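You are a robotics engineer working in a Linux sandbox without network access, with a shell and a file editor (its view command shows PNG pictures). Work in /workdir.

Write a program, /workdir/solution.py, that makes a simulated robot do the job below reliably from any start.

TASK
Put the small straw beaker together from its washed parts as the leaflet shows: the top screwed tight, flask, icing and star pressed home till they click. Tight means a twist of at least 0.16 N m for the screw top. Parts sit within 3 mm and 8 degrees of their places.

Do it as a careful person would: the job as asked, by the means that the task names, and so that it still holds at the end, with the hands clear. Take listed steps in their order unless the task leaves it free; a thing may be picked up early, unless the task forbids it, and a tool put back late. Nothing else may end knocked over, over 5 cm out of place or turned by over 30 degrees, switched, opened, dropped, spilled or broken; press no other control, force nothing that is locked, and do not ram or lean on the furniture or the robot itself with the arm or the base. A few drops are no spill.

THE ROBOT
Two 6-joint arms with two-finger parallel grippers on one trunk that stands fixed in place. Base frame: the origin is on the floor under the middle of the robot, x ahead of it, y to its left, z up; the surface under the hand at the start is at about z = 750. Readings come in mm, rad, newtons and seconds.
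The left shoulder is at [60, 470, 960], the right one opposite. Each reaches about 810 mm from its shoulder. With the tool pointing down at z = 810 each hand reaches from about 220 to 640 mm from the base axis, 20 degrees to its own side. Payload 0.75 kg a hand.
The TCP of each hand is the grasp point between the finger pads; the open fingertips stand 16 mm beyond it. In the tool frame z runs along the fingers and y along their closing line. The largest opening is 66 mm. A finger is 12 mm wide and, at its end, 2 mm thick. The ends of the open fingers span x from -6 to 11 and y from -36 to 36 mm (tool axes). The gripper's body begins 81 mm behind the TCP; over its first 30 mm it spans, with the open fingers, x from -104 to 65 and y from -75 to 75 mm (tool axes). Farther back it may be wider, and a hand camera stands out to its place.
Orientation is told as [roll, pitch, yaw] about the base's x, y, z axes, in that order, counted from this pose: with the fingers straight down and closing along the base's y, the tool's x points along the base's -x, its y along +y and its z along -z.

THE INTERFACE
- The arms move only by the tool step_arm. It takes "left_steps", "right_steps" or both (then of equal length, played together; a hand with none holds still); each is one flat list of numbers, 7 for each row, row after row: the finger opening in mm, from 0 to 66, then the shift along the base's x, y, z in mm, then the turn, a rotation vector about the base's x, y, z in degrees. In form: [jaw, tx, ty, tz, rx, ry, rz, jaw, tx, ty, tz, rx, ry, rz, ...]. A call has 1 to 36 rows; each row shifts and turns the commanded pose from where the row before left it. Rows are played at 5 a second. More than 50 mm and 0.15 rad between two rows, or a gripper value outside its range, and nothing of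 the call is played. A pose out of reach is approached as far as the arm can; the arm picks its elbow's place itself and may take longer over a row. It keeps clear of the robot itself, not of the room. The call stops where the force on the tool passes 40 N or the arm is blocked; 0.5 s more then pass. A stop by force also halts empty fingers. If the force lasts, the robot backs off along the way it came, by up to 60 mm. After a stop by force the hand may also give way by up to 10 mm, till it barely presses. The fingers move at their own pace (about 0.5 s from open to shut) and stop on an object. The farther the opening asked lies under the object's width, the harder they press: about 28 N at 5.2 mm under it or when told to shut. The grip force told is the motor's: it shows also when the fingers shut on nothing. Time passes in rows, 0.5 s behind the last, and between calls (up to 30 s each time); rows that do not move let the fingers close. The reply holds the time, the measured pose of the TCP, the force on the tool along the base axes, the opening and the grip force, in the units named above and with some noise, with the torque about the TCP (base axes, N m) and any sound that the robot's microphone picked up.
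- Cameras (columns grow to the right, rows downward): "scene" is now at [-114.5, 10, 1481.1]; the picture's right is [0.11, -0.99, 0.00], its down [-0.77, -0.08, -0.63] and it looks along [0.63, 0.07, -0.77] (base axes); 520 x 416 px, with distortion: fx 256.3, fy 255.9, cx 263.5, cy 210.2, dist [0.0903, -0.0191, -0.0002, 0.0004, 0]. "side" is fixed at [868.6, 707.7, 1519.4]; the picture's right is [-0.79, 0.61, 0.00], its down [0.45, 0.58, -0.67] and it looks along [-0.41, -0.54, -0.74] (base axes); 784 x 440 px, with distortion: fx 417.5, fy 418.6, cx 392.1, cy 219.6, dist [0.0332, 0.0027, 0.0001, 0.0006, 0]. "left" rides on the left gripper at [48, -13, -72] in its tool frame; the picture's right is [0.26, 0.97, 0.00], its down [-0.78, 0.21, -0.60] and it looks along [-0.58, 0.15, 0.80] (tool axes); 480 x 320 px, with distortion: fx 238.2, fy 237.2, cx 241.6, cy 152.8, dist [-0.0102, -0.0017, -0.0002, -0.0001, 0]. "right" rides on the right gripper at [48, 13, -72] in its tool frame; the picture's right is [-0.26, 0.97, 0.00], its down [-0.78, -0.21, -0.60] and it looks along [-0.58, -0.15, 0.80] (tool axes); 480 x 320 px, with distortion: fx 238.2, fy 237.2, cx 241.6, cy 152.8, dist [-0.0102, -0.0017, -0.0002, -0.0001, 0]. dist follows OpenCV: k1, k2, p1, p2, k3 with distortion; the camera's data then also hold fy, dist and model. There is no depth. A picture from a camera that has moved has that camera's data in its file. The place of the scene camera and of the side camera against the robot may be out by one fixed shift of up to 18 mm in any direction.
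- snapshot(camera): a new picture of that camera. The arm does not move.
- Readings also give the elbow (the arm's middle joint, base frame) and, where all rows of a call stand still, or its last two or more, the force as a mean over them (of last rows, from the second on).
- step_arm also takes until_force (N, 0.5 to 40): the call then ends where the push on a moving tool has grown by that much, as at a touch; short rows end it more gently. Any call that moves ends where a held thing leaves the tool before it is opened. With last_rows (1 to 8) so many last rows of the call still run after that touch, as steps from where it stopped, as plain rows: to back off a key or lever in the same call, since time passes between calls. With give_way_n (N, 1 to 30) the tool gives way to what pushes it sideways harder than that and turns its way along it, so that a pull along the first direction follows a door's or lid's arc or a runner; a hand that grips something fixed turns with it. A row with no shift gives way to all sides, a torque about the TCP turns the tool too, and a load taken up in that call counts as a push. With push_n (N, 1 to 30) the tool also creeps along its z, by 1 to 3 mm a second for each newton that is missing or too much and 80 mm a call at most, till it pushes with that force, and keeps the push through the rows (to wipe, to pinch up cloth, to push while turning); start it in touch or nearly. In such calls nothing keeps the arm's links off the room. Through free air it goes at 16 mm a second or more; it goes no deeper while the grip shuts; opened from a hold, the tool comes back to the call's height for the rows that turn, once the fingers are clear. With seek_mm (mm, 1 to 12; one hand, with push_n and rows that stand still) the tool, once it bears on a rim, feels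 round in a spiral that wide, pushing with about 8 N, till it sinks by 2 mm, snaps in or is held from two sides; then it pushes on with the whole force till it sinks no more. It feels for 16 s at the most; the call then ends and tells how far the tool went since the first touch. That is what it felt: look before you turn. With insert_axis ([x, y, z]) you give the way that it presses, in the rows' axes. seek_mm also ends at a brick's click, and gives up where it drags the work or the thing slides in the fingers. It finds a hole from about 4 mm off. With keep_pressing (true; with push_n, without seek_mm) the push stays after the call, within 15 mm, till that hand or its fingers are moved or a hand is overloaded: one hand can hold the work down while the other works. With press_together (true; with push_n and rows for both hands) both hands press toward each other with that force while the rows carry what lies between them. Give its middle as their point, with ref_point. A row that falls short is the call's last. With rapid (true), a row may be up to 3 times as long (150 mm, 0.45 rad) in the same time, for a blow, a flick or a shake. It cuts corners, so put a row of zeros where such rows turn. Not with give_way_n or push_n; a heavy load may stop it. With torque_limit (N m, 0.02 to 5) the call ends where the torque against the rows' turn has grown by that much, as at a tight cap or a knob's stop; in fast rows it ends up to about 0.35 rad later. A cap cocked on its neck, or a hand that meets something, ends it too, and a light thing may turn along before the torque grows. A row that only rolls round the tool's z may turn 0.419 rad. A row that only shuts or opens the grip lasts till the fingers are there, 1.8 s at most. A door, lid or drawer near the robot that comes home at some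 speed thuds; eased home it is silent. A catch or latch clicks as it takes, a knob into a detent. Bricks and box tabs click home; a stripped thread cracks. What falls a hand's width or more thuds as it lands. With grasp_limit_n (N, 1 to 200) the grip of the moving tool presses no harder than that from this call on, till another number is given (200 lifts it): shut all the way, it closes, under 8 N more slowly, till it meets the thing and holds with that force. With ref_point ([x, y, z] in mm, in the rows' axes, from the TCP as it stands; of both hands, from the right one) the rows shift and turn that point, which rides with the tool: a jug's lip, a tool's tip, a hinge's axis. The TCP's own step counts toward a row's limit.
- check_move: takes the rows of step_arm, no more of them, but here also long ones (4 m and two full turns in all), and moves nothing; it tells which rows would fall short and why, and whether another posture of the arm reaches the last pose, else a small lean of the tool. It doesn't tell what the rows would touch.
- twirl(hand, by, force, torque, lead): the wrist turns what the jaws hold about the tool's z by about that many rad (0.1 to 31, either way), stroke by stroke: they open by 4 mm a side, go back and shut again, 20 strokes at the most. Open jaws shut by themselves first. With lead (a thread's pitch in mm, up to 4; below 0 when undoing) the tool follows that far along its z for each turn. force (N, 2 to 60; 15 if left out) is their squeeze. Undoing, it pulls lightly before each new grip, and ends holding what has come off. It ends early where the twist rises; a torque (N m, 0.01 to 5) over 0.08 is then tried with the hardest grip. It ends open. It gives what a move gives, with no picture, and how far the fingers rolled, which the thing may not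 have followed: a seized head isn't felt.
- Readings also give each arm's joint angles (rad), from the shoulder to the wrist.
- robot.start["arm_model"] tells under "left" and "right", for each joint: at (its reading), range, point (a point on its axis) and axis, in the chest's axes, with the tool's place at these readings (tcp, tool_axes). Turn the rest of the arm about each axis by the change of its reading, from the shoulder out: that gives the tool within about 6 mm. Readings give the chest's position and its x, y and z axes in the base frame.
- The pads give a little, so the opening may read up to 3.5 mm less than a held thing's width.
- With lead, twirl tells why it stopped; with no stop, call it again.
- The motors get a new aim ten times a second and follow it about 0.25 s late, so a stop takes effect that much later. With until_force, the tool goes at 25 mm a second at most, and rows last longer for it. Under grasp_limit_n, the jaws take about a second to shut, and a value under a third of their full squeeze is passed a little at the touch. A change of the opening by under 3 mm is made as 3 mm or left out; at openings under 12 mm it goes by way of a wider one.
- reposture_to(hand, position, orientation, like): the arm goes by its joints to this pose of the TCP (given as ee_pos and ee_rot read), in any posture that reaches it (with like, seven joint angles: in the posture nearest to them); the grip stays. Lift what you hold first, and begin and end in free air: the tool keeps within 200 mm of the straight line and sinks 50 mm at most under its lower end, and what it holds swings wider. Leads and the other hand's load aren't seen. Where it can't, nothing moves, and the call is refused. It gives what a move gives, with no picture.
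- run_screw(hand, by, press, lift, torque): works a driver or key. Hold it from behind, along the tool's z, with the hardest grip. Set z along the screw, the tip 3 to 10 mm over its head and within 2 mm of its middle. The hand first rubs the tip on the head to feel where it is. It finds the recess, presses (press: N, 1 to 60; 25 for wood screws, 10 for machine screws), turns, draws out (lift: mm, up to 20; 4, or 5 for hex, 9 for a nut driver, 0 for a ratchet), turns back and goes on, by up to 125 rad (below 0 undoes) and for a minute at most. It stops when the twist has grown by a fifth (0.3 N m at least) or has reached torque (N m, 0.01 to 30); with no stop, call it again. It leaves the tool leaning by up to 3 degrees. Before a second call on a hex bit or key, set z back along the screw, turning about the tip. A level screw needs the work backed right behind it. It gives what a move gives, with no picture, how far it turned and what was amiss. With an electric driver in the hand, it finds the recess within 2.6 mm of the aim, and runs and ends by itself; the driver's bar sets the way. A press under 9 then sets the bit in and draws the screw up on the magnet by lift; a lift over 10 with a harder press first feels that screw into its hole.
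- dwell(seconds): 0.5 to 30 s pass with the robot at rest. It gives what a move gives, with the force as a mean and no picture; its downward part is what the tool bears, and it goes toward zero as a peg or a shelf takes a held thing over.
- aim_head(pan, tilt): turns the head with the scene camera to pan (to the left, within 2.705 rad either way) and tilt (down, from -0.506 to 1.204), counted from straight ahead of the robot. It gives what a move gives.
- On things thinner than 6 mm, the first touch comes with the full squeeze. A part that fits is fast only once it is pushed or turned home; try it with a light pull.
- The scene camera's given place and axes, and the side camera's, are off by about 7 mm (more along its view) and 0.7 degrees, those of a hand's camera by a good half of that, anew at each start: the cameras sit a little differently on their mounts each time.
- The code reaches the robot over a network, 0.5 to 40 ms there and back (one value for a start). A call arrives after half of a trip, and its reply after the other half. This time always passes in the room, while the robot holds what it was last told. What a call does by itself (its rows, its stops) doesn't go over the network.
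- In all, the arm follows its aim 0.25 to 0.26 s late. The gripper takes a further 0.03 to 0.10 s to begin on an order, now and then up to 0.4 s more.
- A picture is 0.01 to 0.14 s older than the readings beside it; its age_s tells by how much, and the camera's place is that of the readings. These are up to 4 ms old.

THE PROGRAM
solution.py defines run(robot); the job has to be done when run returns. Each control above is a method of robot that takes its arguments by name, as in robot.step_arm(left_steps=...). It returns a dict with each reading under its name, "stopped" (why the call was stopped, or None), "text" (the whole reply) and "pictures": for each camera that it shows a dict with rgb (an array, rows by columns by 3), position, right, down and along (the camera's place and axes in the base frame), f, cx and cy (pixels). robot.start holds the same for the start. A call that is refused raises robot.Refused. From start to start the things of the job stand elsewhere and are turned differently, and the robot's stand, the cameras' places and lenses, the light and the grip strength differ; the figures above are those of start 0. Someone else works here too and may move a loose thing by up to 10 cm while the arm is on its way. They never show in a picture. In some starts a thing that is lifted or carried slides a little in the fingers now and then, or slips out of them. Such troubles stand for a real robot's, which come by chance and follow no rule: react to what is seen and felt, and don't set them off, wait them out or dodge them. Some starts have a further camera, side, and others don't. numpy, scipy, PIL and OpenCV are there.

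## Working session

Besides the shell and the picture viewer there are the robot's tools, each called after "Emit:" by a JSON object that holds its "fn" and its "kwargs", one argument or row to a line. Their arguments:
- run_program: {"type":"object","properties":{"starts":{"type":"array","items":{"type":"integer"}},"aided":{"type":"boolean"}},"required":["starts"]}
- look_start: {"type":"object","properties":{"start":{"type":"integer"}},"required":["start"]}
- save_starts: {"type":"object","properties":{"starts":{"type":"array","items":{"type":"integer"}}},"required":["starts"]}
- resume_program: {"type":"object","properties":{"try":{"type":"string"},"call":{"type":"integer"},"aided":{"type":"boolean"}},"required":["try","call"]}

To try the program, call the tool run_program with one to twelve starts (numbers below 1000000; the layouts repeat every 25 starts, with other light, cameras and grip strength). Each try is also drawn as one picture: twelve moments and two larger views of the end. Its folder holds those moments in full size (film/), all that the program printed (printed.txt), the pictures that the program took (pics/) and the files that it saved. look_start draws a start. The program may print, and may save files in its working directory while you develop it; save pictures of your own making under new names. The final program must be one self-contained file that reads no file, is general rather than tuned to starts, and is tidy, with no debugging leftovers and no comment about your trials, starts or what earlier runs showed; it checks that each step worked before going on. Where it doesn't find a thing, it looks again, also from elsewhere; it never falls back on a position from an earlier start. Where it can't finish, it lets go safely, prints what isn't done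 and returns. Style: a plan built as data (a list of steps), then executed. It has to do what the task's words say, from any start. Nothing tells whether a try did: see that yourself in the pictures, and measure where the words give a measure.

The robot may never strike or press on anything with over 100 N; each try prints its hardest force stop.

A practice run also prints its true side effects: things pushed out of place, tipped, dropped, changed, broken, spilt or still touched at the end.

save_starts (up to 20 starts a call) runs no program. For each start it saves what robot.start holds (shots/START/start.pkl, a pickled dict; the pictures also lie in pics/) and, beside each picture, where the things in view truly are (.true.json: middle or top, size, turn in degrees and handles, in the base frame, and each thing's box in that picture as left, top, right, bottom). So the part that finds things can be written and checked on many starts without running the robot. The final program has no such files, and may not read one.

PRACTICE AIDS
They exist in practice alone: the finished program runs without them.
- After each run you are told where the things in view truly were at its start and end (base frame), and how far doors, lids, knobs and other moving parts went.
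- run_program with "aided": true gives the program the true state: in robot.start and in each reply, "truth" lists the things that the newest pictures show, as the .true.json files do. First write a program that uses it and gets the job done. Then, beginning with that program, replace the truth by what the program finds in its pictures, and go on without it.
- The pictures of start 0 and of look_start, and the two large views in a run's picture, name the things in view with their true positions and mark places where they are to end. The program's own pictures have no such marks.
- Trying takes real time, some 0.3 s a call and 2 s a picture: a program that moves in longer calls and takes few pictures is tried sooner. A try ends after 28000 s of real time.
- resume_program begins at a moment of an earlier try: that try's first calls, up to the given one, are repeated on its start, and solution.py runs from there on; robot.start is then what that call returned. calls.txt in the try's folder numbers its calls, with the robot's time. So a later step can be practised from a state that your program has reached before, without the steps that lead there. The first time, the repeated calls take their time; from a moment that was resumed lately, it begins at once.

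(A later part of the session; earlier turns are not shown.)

```bash
cd /workdir; cat src/e_*.py src/f_*.py
```

```text
# ---------------------------------------------------------------- moving the arms

JOINT_STIFFNESS = np.array([60, 350, 300, 15, 55, 15]) * 1000.0
JOINT_PLAY = np.array([7, 20, 12, 4, 2, 8]) / 1000.0
LINK_RADIUS = 45.0
PLATFORM_EDGE, PLATFORM_TOP = 186.0, 837.0
PARKED = {hand: joints_for(hand, frame((270, 440 * SIDE[hand], 1020), tool_rotation(-0.3 * SIDE[hand], 0.2))) for hand in HANDS}


class Setback(Exception):
    """Something did not go as planned; the step is taken again from a fresh look."""


class Slip(Setback):
    """What the fingers held has left them."""

    def __init__(self, message, arm):
        super().__init__(message)
        self.arm = arm


def strain(joints):
    """How awkward a posture is: next to a limit, stretched out, or with the wrist nearly straight."""
    if joints is None:
        return np.inf
    slack = np.minimum(joints - JOINT_LOW, JOINT_HIGH - joints)
    slack[1], slack[2], slack[4] = min(slack[1], joints[1] + 0.9), min(slack[2], joints[2] - 0.4), min(slack[4], joints[4] - 0.1)
    if slack.min() < 0.1:
        return np.inf
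    return 0.03 * (slack ** -2.0).sum() + 0.15 * joints[3] ** 2 + 0.03 * joints[5] ** 2


def sag(joints):
    """How far the arm's weight bends its joints."""
    return np.array([0, 0.015, 0.01, 0, 0, 0])


def way_in(tool):
    """The direction in which a hand comes to its grasp: along its own axis, but steeper if that leans little."""
    return unit(tool[:3, 2] * [1, 1, 1.6])


def backed_off(tool, distance):
    return shifted(tool, -distance * way_in(tool))


def finger_distance(points, opening):
    """About how far points in the tool's frame are from the fingers."""
    x, y, z = points.T
    back, side = FINGER_TIP - z, np.abs(y) - opening / 2
    beyond = np.array([np.maximum(-back, back - 98),
                       np.maximum(-side, np.maximum(0.92 * (side - 1.8 - 0.44 * back), side - 28)),
                       np.maximum(np.maximum(0.94 * (-2.5 - 0.36 * back - x), 0.97 * (x - 9 - 0.24 * back)), np.abs(x) - 29)])
    return np.linalg.norm(np.maximum(beyond, 0), axis=0) + np.minimum(beyond.max(0), 0)


def box_distance(points):
    beyond = np.abs(points[:, None] - HAND_BOXES.mean(1)) - np.diff(HAND_BOXES, axis=1)[:, 0] / 2
    return np.sqrt((np.maximum(beyond, 0) ** 2).sum(2).min(1))


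def link_distance(points, start, end):
    along = np.clip((points - start) @ (end - start) / ((end - start) @ (end - start)), 0, 1)
    return np.linalg.norm(points - start - along[:, None] * (end - start), axis=1) - LINK_RADIUS


def hand_corners(opening):
    tips = [(x, y * (opening / 2 + 1.8), FINGER_TIP) for x in (-2.5, 9) for y in (-1, 1)]
    knuckles = [(x, y * (opening / 2 + 28), -44) for x in (-29, 29) for y in (-1, 1)]
    return np.vstack([tips, knuckles, HAND_PIECES[0].mesh.vertices])


def headroom(points):
    """How high the lowest of the points is over the table or the robot's platform."""
    over_platform = np.maximum(points[:, 2] - PLATFORM_TOP, points[:, 0] - PLATFORM_EDGE)
    return min(points[:, 2].min() - TABLE, over_platform.min())


class Room:
    """Points of everything that an arm has to keep clear of."""
    CELL, FAR = 24.0, 40.0

    def __init__(self, clouds):
        self.points = np.vstack([*clouds, (0, 0, -1000)])
        cells, self.cell_of = np.unique(np.round(self.points / self.CELL), axis=0, return_inverse=True)
        self.cells, self.tree = cells * self.CELL, cKDTree(self.points)

    def gap(self, arm, joints, opening, load=None):
        """The least distance of the hand, the forearm and a load in the tool's frame from the points."""
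        tool, elbow, wrist = arm.links(joints)

        def distance(points):
            local = apply(inverse(tool), points)
            bulky = np.minimum(box_distance(local), link_distance(points, elbow, wrist))
            return np.minimum(finger_distance(local, opening), bulky - 6)

        rough = distance(self.cells)
        near = self.points[(rough < min(rough.min() + self.CELL, self.FAR) + self.CELL)[self.cell_of.ravel()]]
        gap = min(distance(near).min(initial=self.FAR), headroom(apply(tool, hand_corners(opening))))
        if load is not None:
            carried = apply(tool, load)
            gap = min(gap, headroom(carried), self.tree.query(carried, distance_upper_bound=self.FAR)[0].min())
        return gap

    def hides(self, eye, point, spare):
        """Whether something stands between the eye and the last stretch before the point."""
        ray = point + np.arange(spare, np.linalg.norm(eye - point), 6)[:, None] * unit(eye - point)
        return self.tree.query(ray, distance_upper_bound=10)[0].min(initial=10) < 10 or headroom(ray) < 25


class Arm:
    """One arm: its calibration, what it was last told, and what it holds."""

    def __init__(self, rig, hand):
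        self.rig, self.hand = rig, hand
        self.calibration = Calibration(hand)
        self.aim, self.slack, self.jaw = self.joints, np.zeros(6), OPEN
        self.held = self.hold = None
        self.steadying = False

    @property
    def posture(self):
        reading, hand = self.rig.reading, self.hand
        rotation = Rotation.from_euler("xyz", reading[f"{hand}_ee_rot"]).as_matrix() @ TOOL_DOWN
        return Posture(frame(reading[f"{hand}_ee_pos"], rotation), np.delete(reading[f"{hand}_joint angles"], 2),
                       reading[f"{hand}_width"])

    @property
    def joints(self):
        posture = self.posture
        exact = joints_for(self.hand, posture.pose)
        return exact if exact is not None and np.abs(exact - posture.joints).max() < 0.03 else posture.joints

    @property
    def pose(self):
        return self.calibration.tool(self.posture)

    @property
    def force(self):
        return np.array(self.rig.reading[f"{self.hand}_ft_force"])

    @property
    def held_pose(self):
        return self.pose @ self.held.pose

    @property
    def load(self):
        return None if self.held is None else apply(self.held.pose, self.held.part.sparse)

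    def links(self, joints):
        tool, elbow, wrist = forward(self.hand, joints + self.calibration.zeros())
        base = self.calibration.base()
        return base @ tool, apply(base, elbow), apply(base, wrist)

    def solve(self, pose):
        joints = joints_for(self.hand, inverse(self.calibration.base()) @ pose)
        return None if joints is None else joints - self.calibration.zeros()

    def cloud(self, joints=None):
        """Points of the hand, its load and the forearm, as the other arm has to respect them."""
        tool, elbow, wrist = self.links(self.joints if joints is None else joints)
        pieces = [HAND_PIECES[side].sparse + side * self.posture.width / 2 * Y for side in (-1, 0, 1)]
        pieces += [] if self.held is None else [self.load]
        girth = LINK_RADIUS * np.vstack([np.eye(3), -np.eye(3)])
        return np.vstack([apply(tool, np.vstack(pieces)), *(np.linspace(elbow, wrist, 12) + out for out in girth)])

    def follow(self, postures, pace=40.0, rest=0, **options):
        """Moves by the joints through the postures, at most pace mm a row."""
        poses = [forward(self.hand, self.aim)[0]]
        for start, end in zip([self.aim, *postures], postures):
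            probes = [forward(self.hand, joints)[0] for joints in np.linspace(start, end, 9)]
            need = max(max(np.linalg.norm(b[:3, 3] - a[:3, 3]) / pace,
                           np.linalg.norm(rotvec_of(b[:3, :3] @ a[:3, :3].T)) / 0.14) for a, b in zip(probes, probes[1:]))
            count = int(max(8 * need, np.abs(end - start).max() / 0.16)) + 1
            poses += [forward(self.hand, joints)[0] for joints in np.linspace(start, end, count + 1)[1:]]
            self.aim, self.slack = end, np.clip(self.slack + end - start, -JOINT_PLAY / 2, JOINT_PLAY / 2)
        poses += poses[-1:] * rest
        rows = [[self.jaw, *(b - a)[:3, 3], *rotvec_of(b[:3, :3] @ a[:3, :3].T) / DEG] for a, b in zip(poses, poses[1:])]
        for first in range(0, len(rows), 36):
            steps = {f"{self.hand}_steps": np.ravel(rows[first:first + 36]).tolist()}
            reply = self.rig.call("step_arm", **steps, **options)
            if reply["stopped"]:
                self.aim = self.joints
                message = f"the {self.hand} arm was stopped: {reply['stopped']}"
                raise Slip(message, self) if "left the tool" in message else Setback(message)

    def settle(self):
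        """Tells the arm outright the pose that it stands in, so that later rows count from a known one."""
        joints = self.joints
        pose = forward(self.hand, joints - sag(joints))[0]
        self.rig.call("reposture_to", hand=self.hand, position=pose[:3, 3].tolist(), like=np.insert(joints, 2, 0).tolist(),
                      orientation=Rotation.from_matrix(pose[:3, :3] @ TOOL_DOWN).as_euler("xyz").tolist())
        self.aim = joints - sag(joints)

    def set_jaw(self, opening, squeeze=200):
        self.jaw = float(opening)
        self.follow([], rest=3, grasp_limit_n=squeeze)

    def nudge(self, point, shift, twist=np.zeros(3), push=np.zeros(3)):
        """Shifts the aim, turns it about a point of the tool and adds a push there, taking up the joints' play."""
        aim = self.links(self.aim)[0]
        rotation = turn(twist) @ aim[:3, :3]
        joints = self.solve(frame(apply(aim, point) + shift - rotation @ point, rotation))
        if joints is None or np.abs(joints - self.aim).max() > 0.6:
            raise Setback(f"the {self.hand} arm is at the end of its reach")
        levers = [apply(self.links(self.aim + 1e-4 * joint)[0], point) - apply(aim, point) for joint in np.eye(6)]
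        change = joints - self.aim + 1e4 * np.dot(levers, push) / JOINT_STIFFNESS
        play = (np.sign(change) * JOINT_PLAY / 2 - self.slack) * np.minimum(np.abs(change) / 0.002, 1)
        self.follow([self.aim + change + play], pace=20)

    def miss(self, goal, point, way):
        """How far the point still has to go along the way, how far it is off that line, and the turn to make."""
        pose = self.pose
        miss = apply(goal, point) - apply(pose, point)
        twist = rotvec_of(goal[:3, :3] @ pose[:3, :3].T)
        return miss @ way, miss - (miss @ way) * way, twist * (np.linalg.norm(twist) > 0.7 * DEG)

    def glide(self, goal, way, point=np.zeros(3), within=1.5, pace=20.0, feel=7.0):
        """Steers a point of the tool along a line to the goal; gives the distance left if it met something."""
        free, stalled = -self.force @ way + 8, False
        for _ in range(45):
            ahead, aside, twist = self.miss(goal, point, way)
            off = np.linalg.norm(aside)
            note(f"   glide ahead {ahead:.1f} off {np.round(aside, 1)} twist {np.linalg.norm(twist) / DEG:.1f} push {-self.force @ way:.1f}")  #dbg
            if ahead < 0.7 and off < within:
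                break
            step = np.clip(0.7 * (ahead - 1), 1.0, pace)
            if stalled:
                self.nudge(point, step * way)
            else:
                step *= ahead >= 0.7 and off < within + 0.25 * ahead
                self.nudge(point, 0.7 * aside + step * way, 0.5 * twist)
            left, push = self.miss(goal, point, way)[0], -self.force @ way
            stalled = step > 0 and left > 0.7 and ahead - left < 0.3 * step
            if push > free + feel:
                self.nudge(point, -0.5 * step * way)
                note(f"   met at {left:.1f} push {push:.1f} free {free:.1f}")  #dbg
                return max(left, 0.1)
            if ahead - left > max(0.7 * step, 0.8):
                free = min(push, free + 1)
        return 0.0

    def press(self, goal, point, force):
        """Pushes a point of the tool straight down, ever harder, till a click, a slip past the goal or that force."""
        start, added = self.force[2], 0
        while added < 2 * force and self.force[2] < min(start + force, 33) and not self.rig.clicks:
            ahead, aside, twist = self.miss(goal, point, -Z)
            if ahead < -5:
                break
            self.nudge(point, 0.5 * aside, 0.4 * twist, -3 * Z)
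            added += 3
            note(f"   press {added} left {self.miss(goal, point, -Z)[0]:.1f} off {np.round(aside, 1)} force {self.force}")  #dbg
        self.nudge(point, np.zeros(3), push=np.clip(self.force[2] - start, 0, added) * Z)

    def back_away(self):
        """Draws the fingers out the way that they would come in."""
        tool = self.pose
        self.glide(backed_off(tool, 22), -way_in(tool), np.array([FINGER_MIDDLE, 0, FINGER_TIP]), within=4, pace=8, feel=20)
        joints = self.solve(backed_off(tool, 60))
        self.follow([self.raised(self.aim, 30) if strain(joints) == np.inf else joints - sag(joints)], pace=15, rest=1)

    def raised(self, joints, height):
        """A posture with the tool higher, and nearer to the shoulder if need be."""
        pose = self.links(joints)[0]
        inward = unit((SHOULDER[self.hand] - pose[:3, 3]) * [1, 1, 0])
        for pull in (0, 0.3, 0.7):
            higher = self.solve(shifted(pose, height * (Z + pull * inward)))
            if strain(higher) < np.inf and np.abs(higher - joints).max() < 1.2:
                return higher
        return joints - height / 500 * np.eye(6)[1]

    def route(self, goal, room):
        """Postures that lead to the goal clear of the room, and well above the table between the ends."""
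        ends, load, opening = [self.joints, goal], self.load, self.posture.width
        extent = hand_corners(opening) if load is None else np.vstack([hand_corners(opening), load])
        tools = [self.links(joints)[0] for joints in ends]
        gaps = np.array([room.gap(self, joints, opening, load) for joints in ends])
        heights = np.array([headroom(apply(tool, extent)) for tool in tools])

        def clear(start, end):
            count = int(np.abs(end - start) @ [30, 30, 25, 10, 12, 6]) + 2
            for share in np.random.default_rng(0).permutation(np.linspace(0, 1, count)):
                joints = start + share * (end - start)
                tool = self.links(joints)[0]
                away = np.array([(tool - near)[:3, 3] for near in tools])
                floor = min(100, *(heights - 6 + 0.5 * np.linalg.norm(away[:, :2], axis=1)))
                margin = min(22, *(gaps - 3 + 0.12 * np.linalg.norm(away, axis=1)))
                if headroom(apply(tool, extent)) < floor or room.gap(self, joints, opening, load) < margin:
                    return False
            return True

        if clear(*ends):
            return [goal]
        random, trees = np.random.default_rng(0), [[[end]] for end in ends]
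        for attempt in range(500):
            mine, theirs, scale = trees[attempt % 2], trees[1 - attempt % 2], min(attempt / 40, 1)
            path = mine[int(len(mine) * random.random() ** 2)]
            stop = self.raised(path[-1], random.uniform(40 - 40 * scale, 110))
            stop = stop + scale * (random.uniform(0, 0.5) * (PARKED[self.hand] - stop) * (random.random(6) < 0.6)
                                   + random.normal(size=6) * [0.08, 0.06, 0.1, 0.1, 0.1, 0.2])
            if strain(stop) < np.inf and clear(path[-1], stop):
                mine.append([*path, stop])
                for rest in sorted(theirs, key=lambda rest: np.abs(rest[-1] - stop).sum())[:2]:
                    if clear(stop, rest[-1]):
                        return shortened([*path, stop, *rest[::-1]][::1 - attempt % 2 * 2], clear)
        return None


def shortened(path, clear):
    """The stops after the path's start, without those that can be passed by."""
    if len(path) == 1:
        return []
    farthest = next(k for k in range(len(path) - 1, 0, -1) if k == 1 or clear(path[0], path[k]))
    return [path[farthest], *shortened(path[farthest:], clear)]


class Rig:
    """The robot, its latest readings and what it has heard."""

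    def __init__(self, robot):
        self.robot, self.reading, self.clicks = robot, robot.start, 0
        self.arms = {hand: Arm(self, hand) for hand in HANDS}
        for hand, arm in self.arms.items():
            view = self.view(hand, robot.start)
            arm.calibration.told_mount = inverse(arm.posture.pose) @ view.told
            calibrate_mount(view)

    def call(self, control, **arguments):
        try:
            self.reading = getattr(self.robot, control)(**arguments)
        except self.robot.Refused as refusal:
            for arm in self.arms.values():
                arm.aim = arm.joints
            raise Setback(f"{control} was refused: {refusal}") from refusal
        self.listen(self.reading)
        log_reply(self.reading, self, arguments)  #dbg
        return self.reading

    def listen(self, reply):
        self.clicks += any(line.startswith("heard") and ("click" in line or "snap" in line) for line in reply["text"].splitlines())

    def view(self, hand, reply=None):
        reply = reply or self.robot.snapshot(camera=hand)
        self.listen(reply)
        log_view(self, hand, reply)  #dbg
        return View(hand, reply["pictures"][hand], {name: arm.posture for name, arm in self.arms.items()},
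                    {name: arm.calibration for name, arm in self.arms.items()})


# ---------------------------------------------------------------- choosing grasps and viewpoints


@dataclass
class Hold:
    """A way to hold a part: its pose in the tool's frame."""
    grip: Grip
    pose: np.ndarray
    lean: float = 0.0
    spin: float = 0.0


@dataclass
class Move:
    """A grasp, and the pose that the part is to be set down in; stopovers are given if that is not yet its place."""
    cost: float
    part: Part
    arm: Arm
    hold: Hold
    opening: float
    place: np.ndarray
    stopovers: list = None


def holds_of(grips):
    for grip in grips:
        for lean, spin in itertools.product(grip.leans, grip.spins):
            rotation = turn(grip.cant * DEG * Y) @ tool_rotation(spin * DEG, lean * DEG)
            contact = [grip.aside, 0, grip.height] + grip.closing * rotation[:, 1]
            tool = frame(contact - rotation @ grip.pad, rotation)
            yield Hold(grip, inverse(tool), lean, spin)


def best_opening(arm, joints, width, room, extras=(8, 14, 24)):
    """The opening round a part of that width that leaves the most room, and that room."""
    openings = sorted({min(OPEN, width + extra) for extra in extras}, reverse=True)
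    gaps = [room.gap(arm, joints, opening) for opening in openings]
    best = int(np.argmax(np.round(gaps)))
    return openings[best], gaps[best]


def best_place(arm, part, hold, places, rise, room, margin=0.8):
    """The cost and the pose of the place that suits the hold best, coming down from rise above it."""
    options, across = [], heading(hold.pose[1, :2])
    for cost, place in places:
        lying = not part.symmetry and abs(place[2, 2]) < 0.99
        for spin in (-across, np.pi - across) if lying else (0,):
            tool = place @ frame(rotation=turn(spin * Z)) @ inverse(hold.pose)
            low, high = arm.solve(tool), arm.solve(shifted(tool, (rise + 15) * Z))
            if max(strain(low), strain(high)) < np.inf and np.abs(high - low).max() < 1.0:
                options.append((cost + max(strain(low), strain(high)), tool @ hold.pose, low, high))
    load = apply(hold.pose, part.sparse)
    for cost, place, low, high in sorted(options, key=lambda option: option[0]):
        opening = hold.grip.width + (0 if hold.grip.closing else 4)
        if (min(room.gap(arm, joints, opening) for joints in (low, (low + high) / 2)) > margin
                and room.gap(arm, high, opening, load) > 6):
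            return cost, place
    return np.inf, None


def placer(part, places, rise, others):
    """best_place for a given arm and hold, worked out once; holds that differ by a round part's spin count as one."""
    room, known = Room(others), {}

    def placing(arm, hold):
        key = (arm.hand, id(hold.grip), hold.lean, hold.spin * bool(part.symmetry))
        if key not in known:
            known[key] = best_place(arm, part, hold, places, rise, room)
        return known[key]

    return placing


def best_grasp(arms, body, grips, others, placing=lambda arm, hold: (0, None), upright=1):
    """The best way to take hold of the body, counting in what placing it will cost; None if there is none.

    upright is how much it matters that the fingers lie along the part's axis.
    """
    options = []
    for hold in holds_of(grips):
        tool = body.pose @ inverse(hold.pose)
        if tool[2, 2] < 0.05 and abs(tool[2, 1]) < 0.55:
            for arm in arms:
                joints = arm.solve(tool)
                leaning = upright * ((hold.lean / 40) ** 2 + (hold.lean < 0) * 0.5) + (1 - upright) * 3 * (1 + tool[2, 2])
                options.append((hold.grip.cost + leaning + strain(joints) + 12 * tool[2, 1] ** 2, arm, hold, tool, joints))
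    own = apply(body.pose, body.part.cloud)
    room, alone, whole = Room(others), Room([own]), Room([*others, own])
    best = Move(np.inf, body.part, None, None, 0, None)
    for cost, arm, hold, tool, joints in sorted(options, key=lambda option: option[0]):
        if cost >= best.cost:
            break
        if strain(arm.solve(backed_off(tool, 60))) == np.inf or alone.gap(arm, joints, hold.grip.width + 5) < 0:
            continue
        further, place = placing(arm, hold)
        if cost + further >= best.cost:
            continue
        opening, gap = best_opening(arm, joints, hold.grip.width, whole)
        above = [arm.solve(backed_off(tool, distance)) for distance in (12, 30, 60)]
        gap = min(gap, room.gap(arm, joints, hold.grip.width) + 1, *(whole.gap(arm, each, opening) for each in above))
        if gap >= 1 and cost + further + 4 / gap < best.cost:
            best = Move(cost + further + 4 / gap, body.part, arm, hold, opening, place)
    return best if best.arm else None


def vantages(arm, point, room, elevation, distances):
    """For each heading the best posture from which the arm's camera sees the point: (cost, heading, joints)."""
    camera, found = arm.calibration.mount()[:3, 3], []
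    for yaw in np.arange(-180, 180, 15) * DEG:
        options = []
        for ray, slope, distance in itertools.product((18, 28, 38), (-8, 0, 10, 20), distances):
            rotation = tool_rotation(yaw, (90 - elevation - slope - ray) * DEG)
            eye = point - distance * rotation @ [-np.sin(ray * DEG), 0, np.cos(ray * DEG)]
            joints = arm.solve(frame(eye - rotation @ (camera * [1, 0, 1]), rotation))
            options.append((strain(joints) + distance / 50 + (slope / 14) ** 2 + (ray == 18), joints, eye))
        for cost, joints, eye in sorted(options, key=lambda option: option[0]):
            if cost < np.inf and room.gap(arm, joints, OPEN) > 24 and not room.hides(eye, point, 48):
                found.append((cost, yaw, joints))
                break
    return found


def two_vantages(arm, point, room, elevation, distances):
    """Two postures that see the point from different sides, the nearer one first."""
    pairs = [(a[0] + b[0] + 3 / (np.sin(a[1] - b[1]) ** 2 + 0.01), a[2], b[2])
             for a, b in itertools.combinations_with_replacement(vantages(arm, point, room, elevation, distances), 2)]
    if not pairs:
        raise Setback(f"the {arm.hand} camera finds no place to look from")
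    return sorted(min(pairs, key=lambda pair: pair[0])[1:], key=lambda joints: np.abs(joints - arm.joints).sum())
```

```bash
cd /workdir; sed -n 1,360p src/g_job.py
```

```text
# ---------------------------------------------------------------- the plan


@dataclass
class Step:
    """A part goes down onto another one, or onto the table.

    gate is its height over that one where the two meet, seat where it ends, slides how far over the
    seat the fingers leave it. in_line parts point along the collar's handles.
    """
    part: str
    onto: str = None
    gate: float = 0.0
    seat: float = 0.0
    slides: float = 0.0
    finish: str = None
    in_line: bool = False


PLAN = [
    Step("boot"),
    Step("flask", "boot", gate=35.3, seat=5, finish="click"),
    Step("band", "flask", gate=108, seat=30.3, slides=70),
    Step("collar", "flask", gate=133, seat=109.5),
    Step("sieve", "flask", gate=134, seat=38.8),
    Step("seal", "sieve", gate=101, seat=97.6, slides=2.5, finish="square"),
    Step("top", "seal", gate=4.8, seat=-18.4, slides=6, finish="screw"),
    Step("straw", "top", gate=39, seat=-67.5),
    Step("loop", "top", gate=39, seat=27.4, in_line=True),
    Step("icing", "straw", gate=125, seat=100, finish="click"),
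    Step("star", "straw", gate=139, seat=119, finish="click", in_line=True),
]
ATTEMPTS = 7


# ---------------------------------------------------------------- the table and what is on it

SURVEY = {  # x, y, z of the hand, and the heading and lean of its fingers in degrees
    "left": [(360, 140, 980, -60, 30), (240, 220, 1020, -20, 0), (470, 220, 980, 40, 30), (510, 300, 1020, 60, 0),
             (510, 540, 1020, -60, 0), (240, 620, 1020, -20, 0)],
    "right": [(280, -60, 1020, 80, 0), (440, -140, 1020, -40, 0), (480, -140, 980, 40, 30), (510, -300, 1020, 60, 0),
              (240, -460, 980, 80, 30), (300, -360, 990, -10, 15)]}
STANDING = (6, 6, 1.0, 0.7 * DEG, 0.7 * DEG, 0.1 * DEG)
SEATED = (0.6, 0.6, 0.4, 0.2 * DEG, 0.2 * DEG, 4 * DEG)
FRESH = (3, 3, 4, 3 * DEG, 3 * DEG, 6 * DEG)


def around(point, radius):
    return np.maximum(point[:2] - radius, WHOLE_TABLE[0]), np.minimum(point[:2] + radius, WHOLE_TABLE[1])


def steadied(body, before):
    """The body's pose; a round one is spun back about its axis to how it was taken to lie before."""
    pose = body.pose
    if body.part.symmetry:
        return pose
    return frame(pose[:3, 3], swing(before[:3, 2], pose[:3, 2]) @ before[:3, :3])


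class Bench:
    """Knows where the things are, looks at them and gets the arms about between them."""

    def __init__(self, robot):
        self.rig = Rig(robot)
        self.arms = list(self.rig.arms.values())
        self.things, self.last_seen, self.built = {}, {}, {}

    def other(self, arm):
        return self.rig.arms[OTHER[arm.hand]]

    def free_arms(self):
        return [arm for arm in self.arms if arm.held is None and not arm.steadying]

    def clouds(self, *without):
        return [apply(body.pose, body.part.cloud) for name, body in self.things.items() if name not in without]

    def lose(self, name):
        self.last_seen[name] = self.things.pop(name).centre

    def park(self, arm):
        self.travel(arm, PARKED[arm.hand])

    def make_way(self, arm, *goals):
        """Parks the other arm if it is near any of the arm's goals."""
        other = self.other(arm)
        room = Room([other.cloud()])
        if other in self.free_arms() and min(room.gap(arm, goal, OPEN, arm.load) for goal in goals) < 18:
            self.park(other)

    def travel(self, arm, goal):
        if strain(goal) == np.inf:
            raise Setback(f"the {arm.hand} arm cannot reach there")
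        other, parking = self.other(arm), goal is PARKED[arm.hand]
        if not parking:
            self.make_way(arm, goal)
        path = arm.route(goal, Room([*self.clouds(), other.cloud()]))
        if path is None and other in self.free_arms() and not parking:
            self.park(other)
            path = arm.route(goal, Room([*self.clouds(), other.cloud()]))
        if path is None:
            raise Setback(f"the {arm.hand} arm finds no free way")
        arm.follow([joints - sag(joints) for joints in path], pace=40 if arm.held is None else 30, rest=2)

    def look_round(self, varied=0):
        """Views of the whole table; each further round takes them from somewhat different places."""
        views, random = [], np.random.default_rng(varied)
        for arm in self.free_arms():
            arm.jaw = OPEN
            for station in SURVEY[arm.hand]:
                for attempt in range(30):
                    x, y, z, yaw, lean = station + random.normal(size=5) * [40, 40, 15, 35, 8] * (varied + attempt > 0)
                    joints = arm.solve(frame((x, y, z), tool_rotation(yaw * DEG, lean * DEG)))
                    if strain(joints) < np.inf and z > 960 and Room(self.clouds()).gap(arm, joints, OPEN) > 24:
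                        self.travel(arm, joints)
                        views.append(self.rig.view(arm.hand))
                        break
        return views

    def look_at(self, arm, point, elevation, distances=(180, 220, 270, 330), keep_clear=()):
        """Two views of a point, from different sides."""
        views, arm.jaw = [], OPEN
        if self.other(arm) in self.free_arms() and np.linalg.norm(self.other(arm).pose[:3, 3] - point) < 220:
            self.park(self.other(arm))
        room = Room([*self.clouds(), self.other(arm).cloud(), *keep_clear])
        for joints in two_vantages(arm, point, room, elevation, distances):
            self.travel(arm, joints)
            views.append(self.rig.view(arm.hand))
            views[-1].spread *= [7, 7, 7, 3, 3, 3]
        return views

    def nearest_free_arm(self, point):
        return min(self.free_arms(), key=lambda arm: np.linalg.norm(SHOULDER[arm.hand] - point))

    def survey(self):
        """Looks over the whole table, finds the things and calibrates the arms on them."""
        for arm in self.arms:
            arm.settle()
        views = []
        for varied in range(3):
            views += self.look_round(varied)
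            self.things = find_things(views)
            if len(self.things) == len(PARTS):
                break

    def identify(self, views, name, area):
        """Looks for a loose or racked part in the views, and notes where it is."""
        if name in ON_BOARD and "board" in self.things and not self.on_rack(views, name):
            board = self.things["board"]
            racked = [each for each in ON_BOARD if each not in self.built]
            moved = locate_board(views, racked, around(board.centre, 130))
            if moved and fitted(views, moved, []) > fitted(views, board.anew(LOOSE), []) + 0.15:
                self.things["board"] = moved
                for each in set(racked) & set(self.things):
                    self.things[each] = Body(PARTS[each], moved.pose @ ON_BOARD[each])
        body = self.on_rack(views, name) or locate(views, PARTS[name], self.things, area)
        if body:
            self.things[name] = body
        return body

    def on_rack(self, views, name):
        return name in ON_BOARD and "board" in self.things and locate_racked(views, name, self.things)

    def look_for(self, name):
        """Looks for a part round where it was last, and then all over the table."""
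        if name in self.last_seen:
            point = self.last_seen.pop(name) * [1, 1, 0] + (TABLE + 20) * Z
            views = self.look_at(self.nearest_free_arm(point), point, 60, (280, 330, 380))
            if self.identify(views, name, around(point, 190)):
                return
        views = []
        for varied in range(2):
            views += self.look_round(varied)
            if self.identify(views, name, WHOLE_TABLE):
                return
        raise Setback(f"the {name} is nowhere to be seen")

    def measure(self, views, bodies):
        matches = refine(views, bodies, [*self.things.values(), *(arm.held for arm in self.arms if arm.held)])
        sketch(self, views, matches, bodies)  #dbg
        return matches

    def measure_beaker(self, views, *fresh):
        """Measures the beaker as a whole, with parts just put on it and whatever the hands hold.

        Gives the share of the outline that was borne out for the beaker, for its latest part and for each of the others.
        """
        before = self.things["boot"].pose
        boot = Body(PARTS["boot"], frame(before[:3, 3] * [1, 1, 0] + TABLE * Z), STANDING)
        stand = inverse(frame(before[:3, 3], swing(Z, before[:3, 2])))
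        for name in fresh:
            self.things[name] = Body(PARTS[name], stand @ self.things[name].pose, FRESH, base=boot)
        for name, height in self.built.items():
            seat = frame(height * Z, turn(heading(self.things[name].pose[:, 0]) * Z))
            self.things[name] = Body(PARTS[name], seat, SEATED, base=boot)
        self.things["boot"] = boot
        for arm in self.arms:
            arm.held = arm.held and arm.held.anew(HELD)
        beaker = [self.things[name] for name in self.built]
        others = [*(arm.held for arm in self.arms if arm.held), *(self.things[name] for name in fresh)]
        matches = self.measure(views, [*others, *beaker])
        return {"beaker": support(matches, *beaker or others),
                **{body.part.name: support(matches, body) for body in [*beaker[-1:], *others]}}

    def find_beaker(self):
        """Looks for the beaker round where it stood."""
        before = self.things["boot"].pose
        views = self.look_at(self.nearest_free_arm(before[:3, 3]), before[:3, 3] + 50 * Z, 35, (280, 330, 380))
        if self.measure_beaker(views)["beaker"] > 0.55:
            return
        loose = {name: body for name, body in self.things.items() if name not in self.built}
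        boot = locate(views, PARTS["boot"], loose, around(before[:3, 3], 150))
        if boot is None:
            raise Setback("the beaker is not seen standing")
        tried = []
        for yaw in range(0, 360, 15) if "collar" in self.built else [0]:
            moved = frame(boot.pose[:3, 3], turn(yaw * DEG * Z)) @ frame(-before[:3, 3])
            beaker = {name: Body(PARTS[name], moved @ self.things[name].pose, LOOSE) for name in self.built}
            pointing = [body for body in beaker.values() if body.part.symmetry >= np.pi]
            matches = [match(view, body, list(beaker.values()), 6) for view in views for body in pointing]
            tried.append((sum(m.weights.sum() for m in matches), beaker))
        self.things.update(max(tried, key=lambda entry: entry[0])[1])
        self.measure_beaker(views)

    def look_in_hand(self, arm):
        """Measures how the part sits in the fingers, where it may have swivelled, slid or given way."""
        view, held, pad = self.rig.view(arm.hand), arm.held, arm.hold.grip.pad
        squashes = {held.x[6], 0.08, 0.16, 0.24} if held.part.soft else {0}
        best = (-1, None)
        for swivel, slide in sorted(itertools.product(range(-36, 37, 12), (0, 5, -4)), key=lambda at: abs(at[0]) + 2 * abs(at[1])):
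            moved = frame(pad + slide * Z, turn(swivel * DEG * Y)) @ frame(-pad) @ held.pose
            for squash in squashes:
                guess = Body(held.part, moved, HELD, arm.hand, squash)
                best = max(best, (support(refine([view], [guess], []), guess), guess), key=lambda pair: pair[0])
            if best[0] > 0.75:
                break
        arm.held = best[1].anew(HELD)
        if support(self.measure([view], [arm.held]), arm.held) < 0.3:
            arm.held = held
            if abs(arm.posture.width - arm.hold.grip.width) > 6 or arm.posture.width < 1:
                raise Slip(f"the {held.part.name} is not in the fingers", arm)

    def free_spots(self, name, room, xs, ys):
        """Points on the table with their distances from other things, where that is more than room."""
        spots = np.array([(x, y, TABLE) for x in range(*xs, 10) for y in range(*ys, 10)])
        gaps = cKDTree(Room(self.clouds(name)).points[:, :2]).query(spots[:, :2])[0]
        return spots[gaps > room], gaps[gaps > room]

    def building_spots(self):
        """Free spots that both hands reach, best first, as (cost, point)."""
        spots, gaps = self.free_spots("boot", 46, (300, 460), (-160, 220))
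        reaches = np.sort([np.linalg.norm((spots - SHOULDER[hand])[:, :2], axis=1) for hand in HANDS], axis=0)
        costs = (np.maximum(100 - gaps, 0) / 18) ** 2 + (np.maximum(reaches[1] - 530, 0) / 28) ** 2
        return [(costs[k], spots[k]) for k in np.argsort(costs) if reaches[0, k] < 550]

    def spare_poses(self, part):
        """The ways that a part can be laid down on a free spot to the left, in the middle or to the right."""
        spots, gaps = self.free_spots(part.name, part.mesh.radius + 15, (300, 560), (-300, 560))
        costs = [np.maximum(part.mesh.radius + 70 - gaps, 0) * 4 + np.linalg.norm(spots[:, :2] - (400, 280 * side), axis=1) / 2
                 for side in (1, 0, -1)]
        return [shifted(resting(part, tilt, yaw * DEG, 0), spots[cost.argmin()])
                for cost in costs if len(cost) for tilt in part.rests for yaw in range(0, 360, 30)]


# ---------------------------------------------------------------- handling the parts

HOVER = 16.0
TWIRL_HEIGHT = 28.0
STEADYING = [Grip(height, 52, 12, 40) for height in (80, 86)]
AWKWARD = 14.0


class Job(Bench):
    """Carries out the steps of the plan."""

    def __init__(self, robot):
        super().__init__(robot)
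        self.tight, self.presses, self.setback = False, 0, None

    def places(self, step):
        """The poses that the step's part may end in, with their costs, and how high it has to come in."""
        if step.onto is None:
            return [(cost, frame(spot, turn(yaw * DEG * Z))) for cost, spot in self.building_spots()[:3]
                    for yaw in range(0, 360, 20)], 40
        onto = self.things[step.onto].pose
        seat = apply(onto, step.gate * Z) + (step.seat + step.slides - step.gate) * Z
        peak = max(apply(self.things[name].pose, PARTS[name].mesh.vertices)[:, 2].max() for name in self.built)
        if step.part == "collar":
            yaws = [(abs(off) / 8, (line + off) * DEG) for line in (0, 180) for off in (0, -15, 15, -30, 30)]
        elif step.in_line:
            yaws = [(0, heading(self.things["collar"].pose[:, 0]) + flip) for flip in (0, np.pi)]
        else:
            yaws = [(0, yaw * DEG) for yaw in range(0, 360, 10)]
        return [(cost, frame(seat, turn(yaw * Z))) for cost, yaw in yaws], peak - seat[2] + HOVER

    def stopovers(self, name, places=None, rise=0):
        """Poses on the table from which a part can be taken again, to one of the places if given, with what that costs."""
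        part, others = PARTS[name], self.clouds(name)
        placing = placer(part, places, rise, others) if places else lambda arm, hold: (0, None)
        moves = [(best_grasp(self.arms, Body(part, pose), part.grips, others, placing), pose) for pose in self.spare_poses(part)]
        return [(move.cost, pose) for move, pose in moves if move]

    def shift(self, name, stopovers, *without):
        """The best grasp that takes a part to one of the stopovers, or None."""
        body, others = self.things[name], self.clouds(name, *without)
        grips = [*body.part.grips, *body.part.shifting]
        move = best_grasp(self.arms, body, grips, others, placer(body.part, stopovers, 30, others), upright=0)
        return move and replace(move, stopovers=stopovers)

    def choose_move(self, step):
        """The grasp for the step's part: straight to its place or, failing a good one, to a better lie on the table.

        If there is neither, the grasp that takes a part out of its way.
        """
        body, others = self.things[step.part], self.clouds(step.part)
        places, rise = self.places(step)
        move = best_grasp(self.arms, body, body.part.grips, others, placer(body.part, places, rise, others))
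        if move and move.cost < AWKWARD:
            return move
        stopovers = self.stopovers(step.part, places, rise)
        detour = self.shift(step.part, stopovers)
        if detour or move:
            return detour if move is None or detour and detour.cost < move.cost - 2 else move
        later = [later.part for later in PLAN[PLAN.index(step) + 1:] if later.part in self.things]
        for name in sorted(later, key=lambda name: np.linalg.norm(self.things[name].centre - body.centre))[:3]:
            if self.shift(step.part, stopovers, name):
                away = [(cost, pose) for cost, pose in self.stopovers(name) if np.linalg.norm(pose[:3, 3] - body.centre) > 220]
                move = self.shift(name, away)
                if move:
                    return move
        raise Setback(f"no hand can take the {step.part} to its place")

    def approach(self, step):
        """Brings a hand before the part to be taken next and measures it there; gives the move and the pose to shut in."""
        for _ in range(4):
            if step.part not in self.things:
                self.look_for(step.part)
            move = self.choose_move(step)
            arm, name = move.arm, move.part.name
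            before = self.things[name].pose
            tool = before @ inverse(move.hold.pose)
            note(f"pick {name} {arm.hand} cost {move.cost:.1f} direct {not move.stopovers} lean {move.hold.lean} open {move.opening} tool z {tool[:3, 2].round(2)} q {np.degrees(arm.solve(tool)).round()}")  #dbg
            self.make_way(arm, arm.solve(tool))
            arm.jaw = OPEN
            self.travel(arm, arm.solve(backed_off(tool, 60)))
            views, seen = [self.rig.view(arm.hand)], self.things[name].anew(LOOSE)
            if support(self.measure(views, [seen]), seen) > 0.55:
                self.things[name] = seen
            else:
                self.lose(name)
                seen = self.identify(views, name, around(self.last_seen[name], 130))
            if seen:
                now = steadied(seen, before) @ inverse(move.hold.pose)
                if np.linalg.norm(now[:3, 3] - tool[:3, 3]) < 15 and np.linalg.norm(rotvec_of(now[:3, :3] @ tool[:3, :3].T)) < 0.25:
                    return move, now
            else:
                self.look_for(name)
        raise Setback(f"the {step.part} is not found where it was seen")
```

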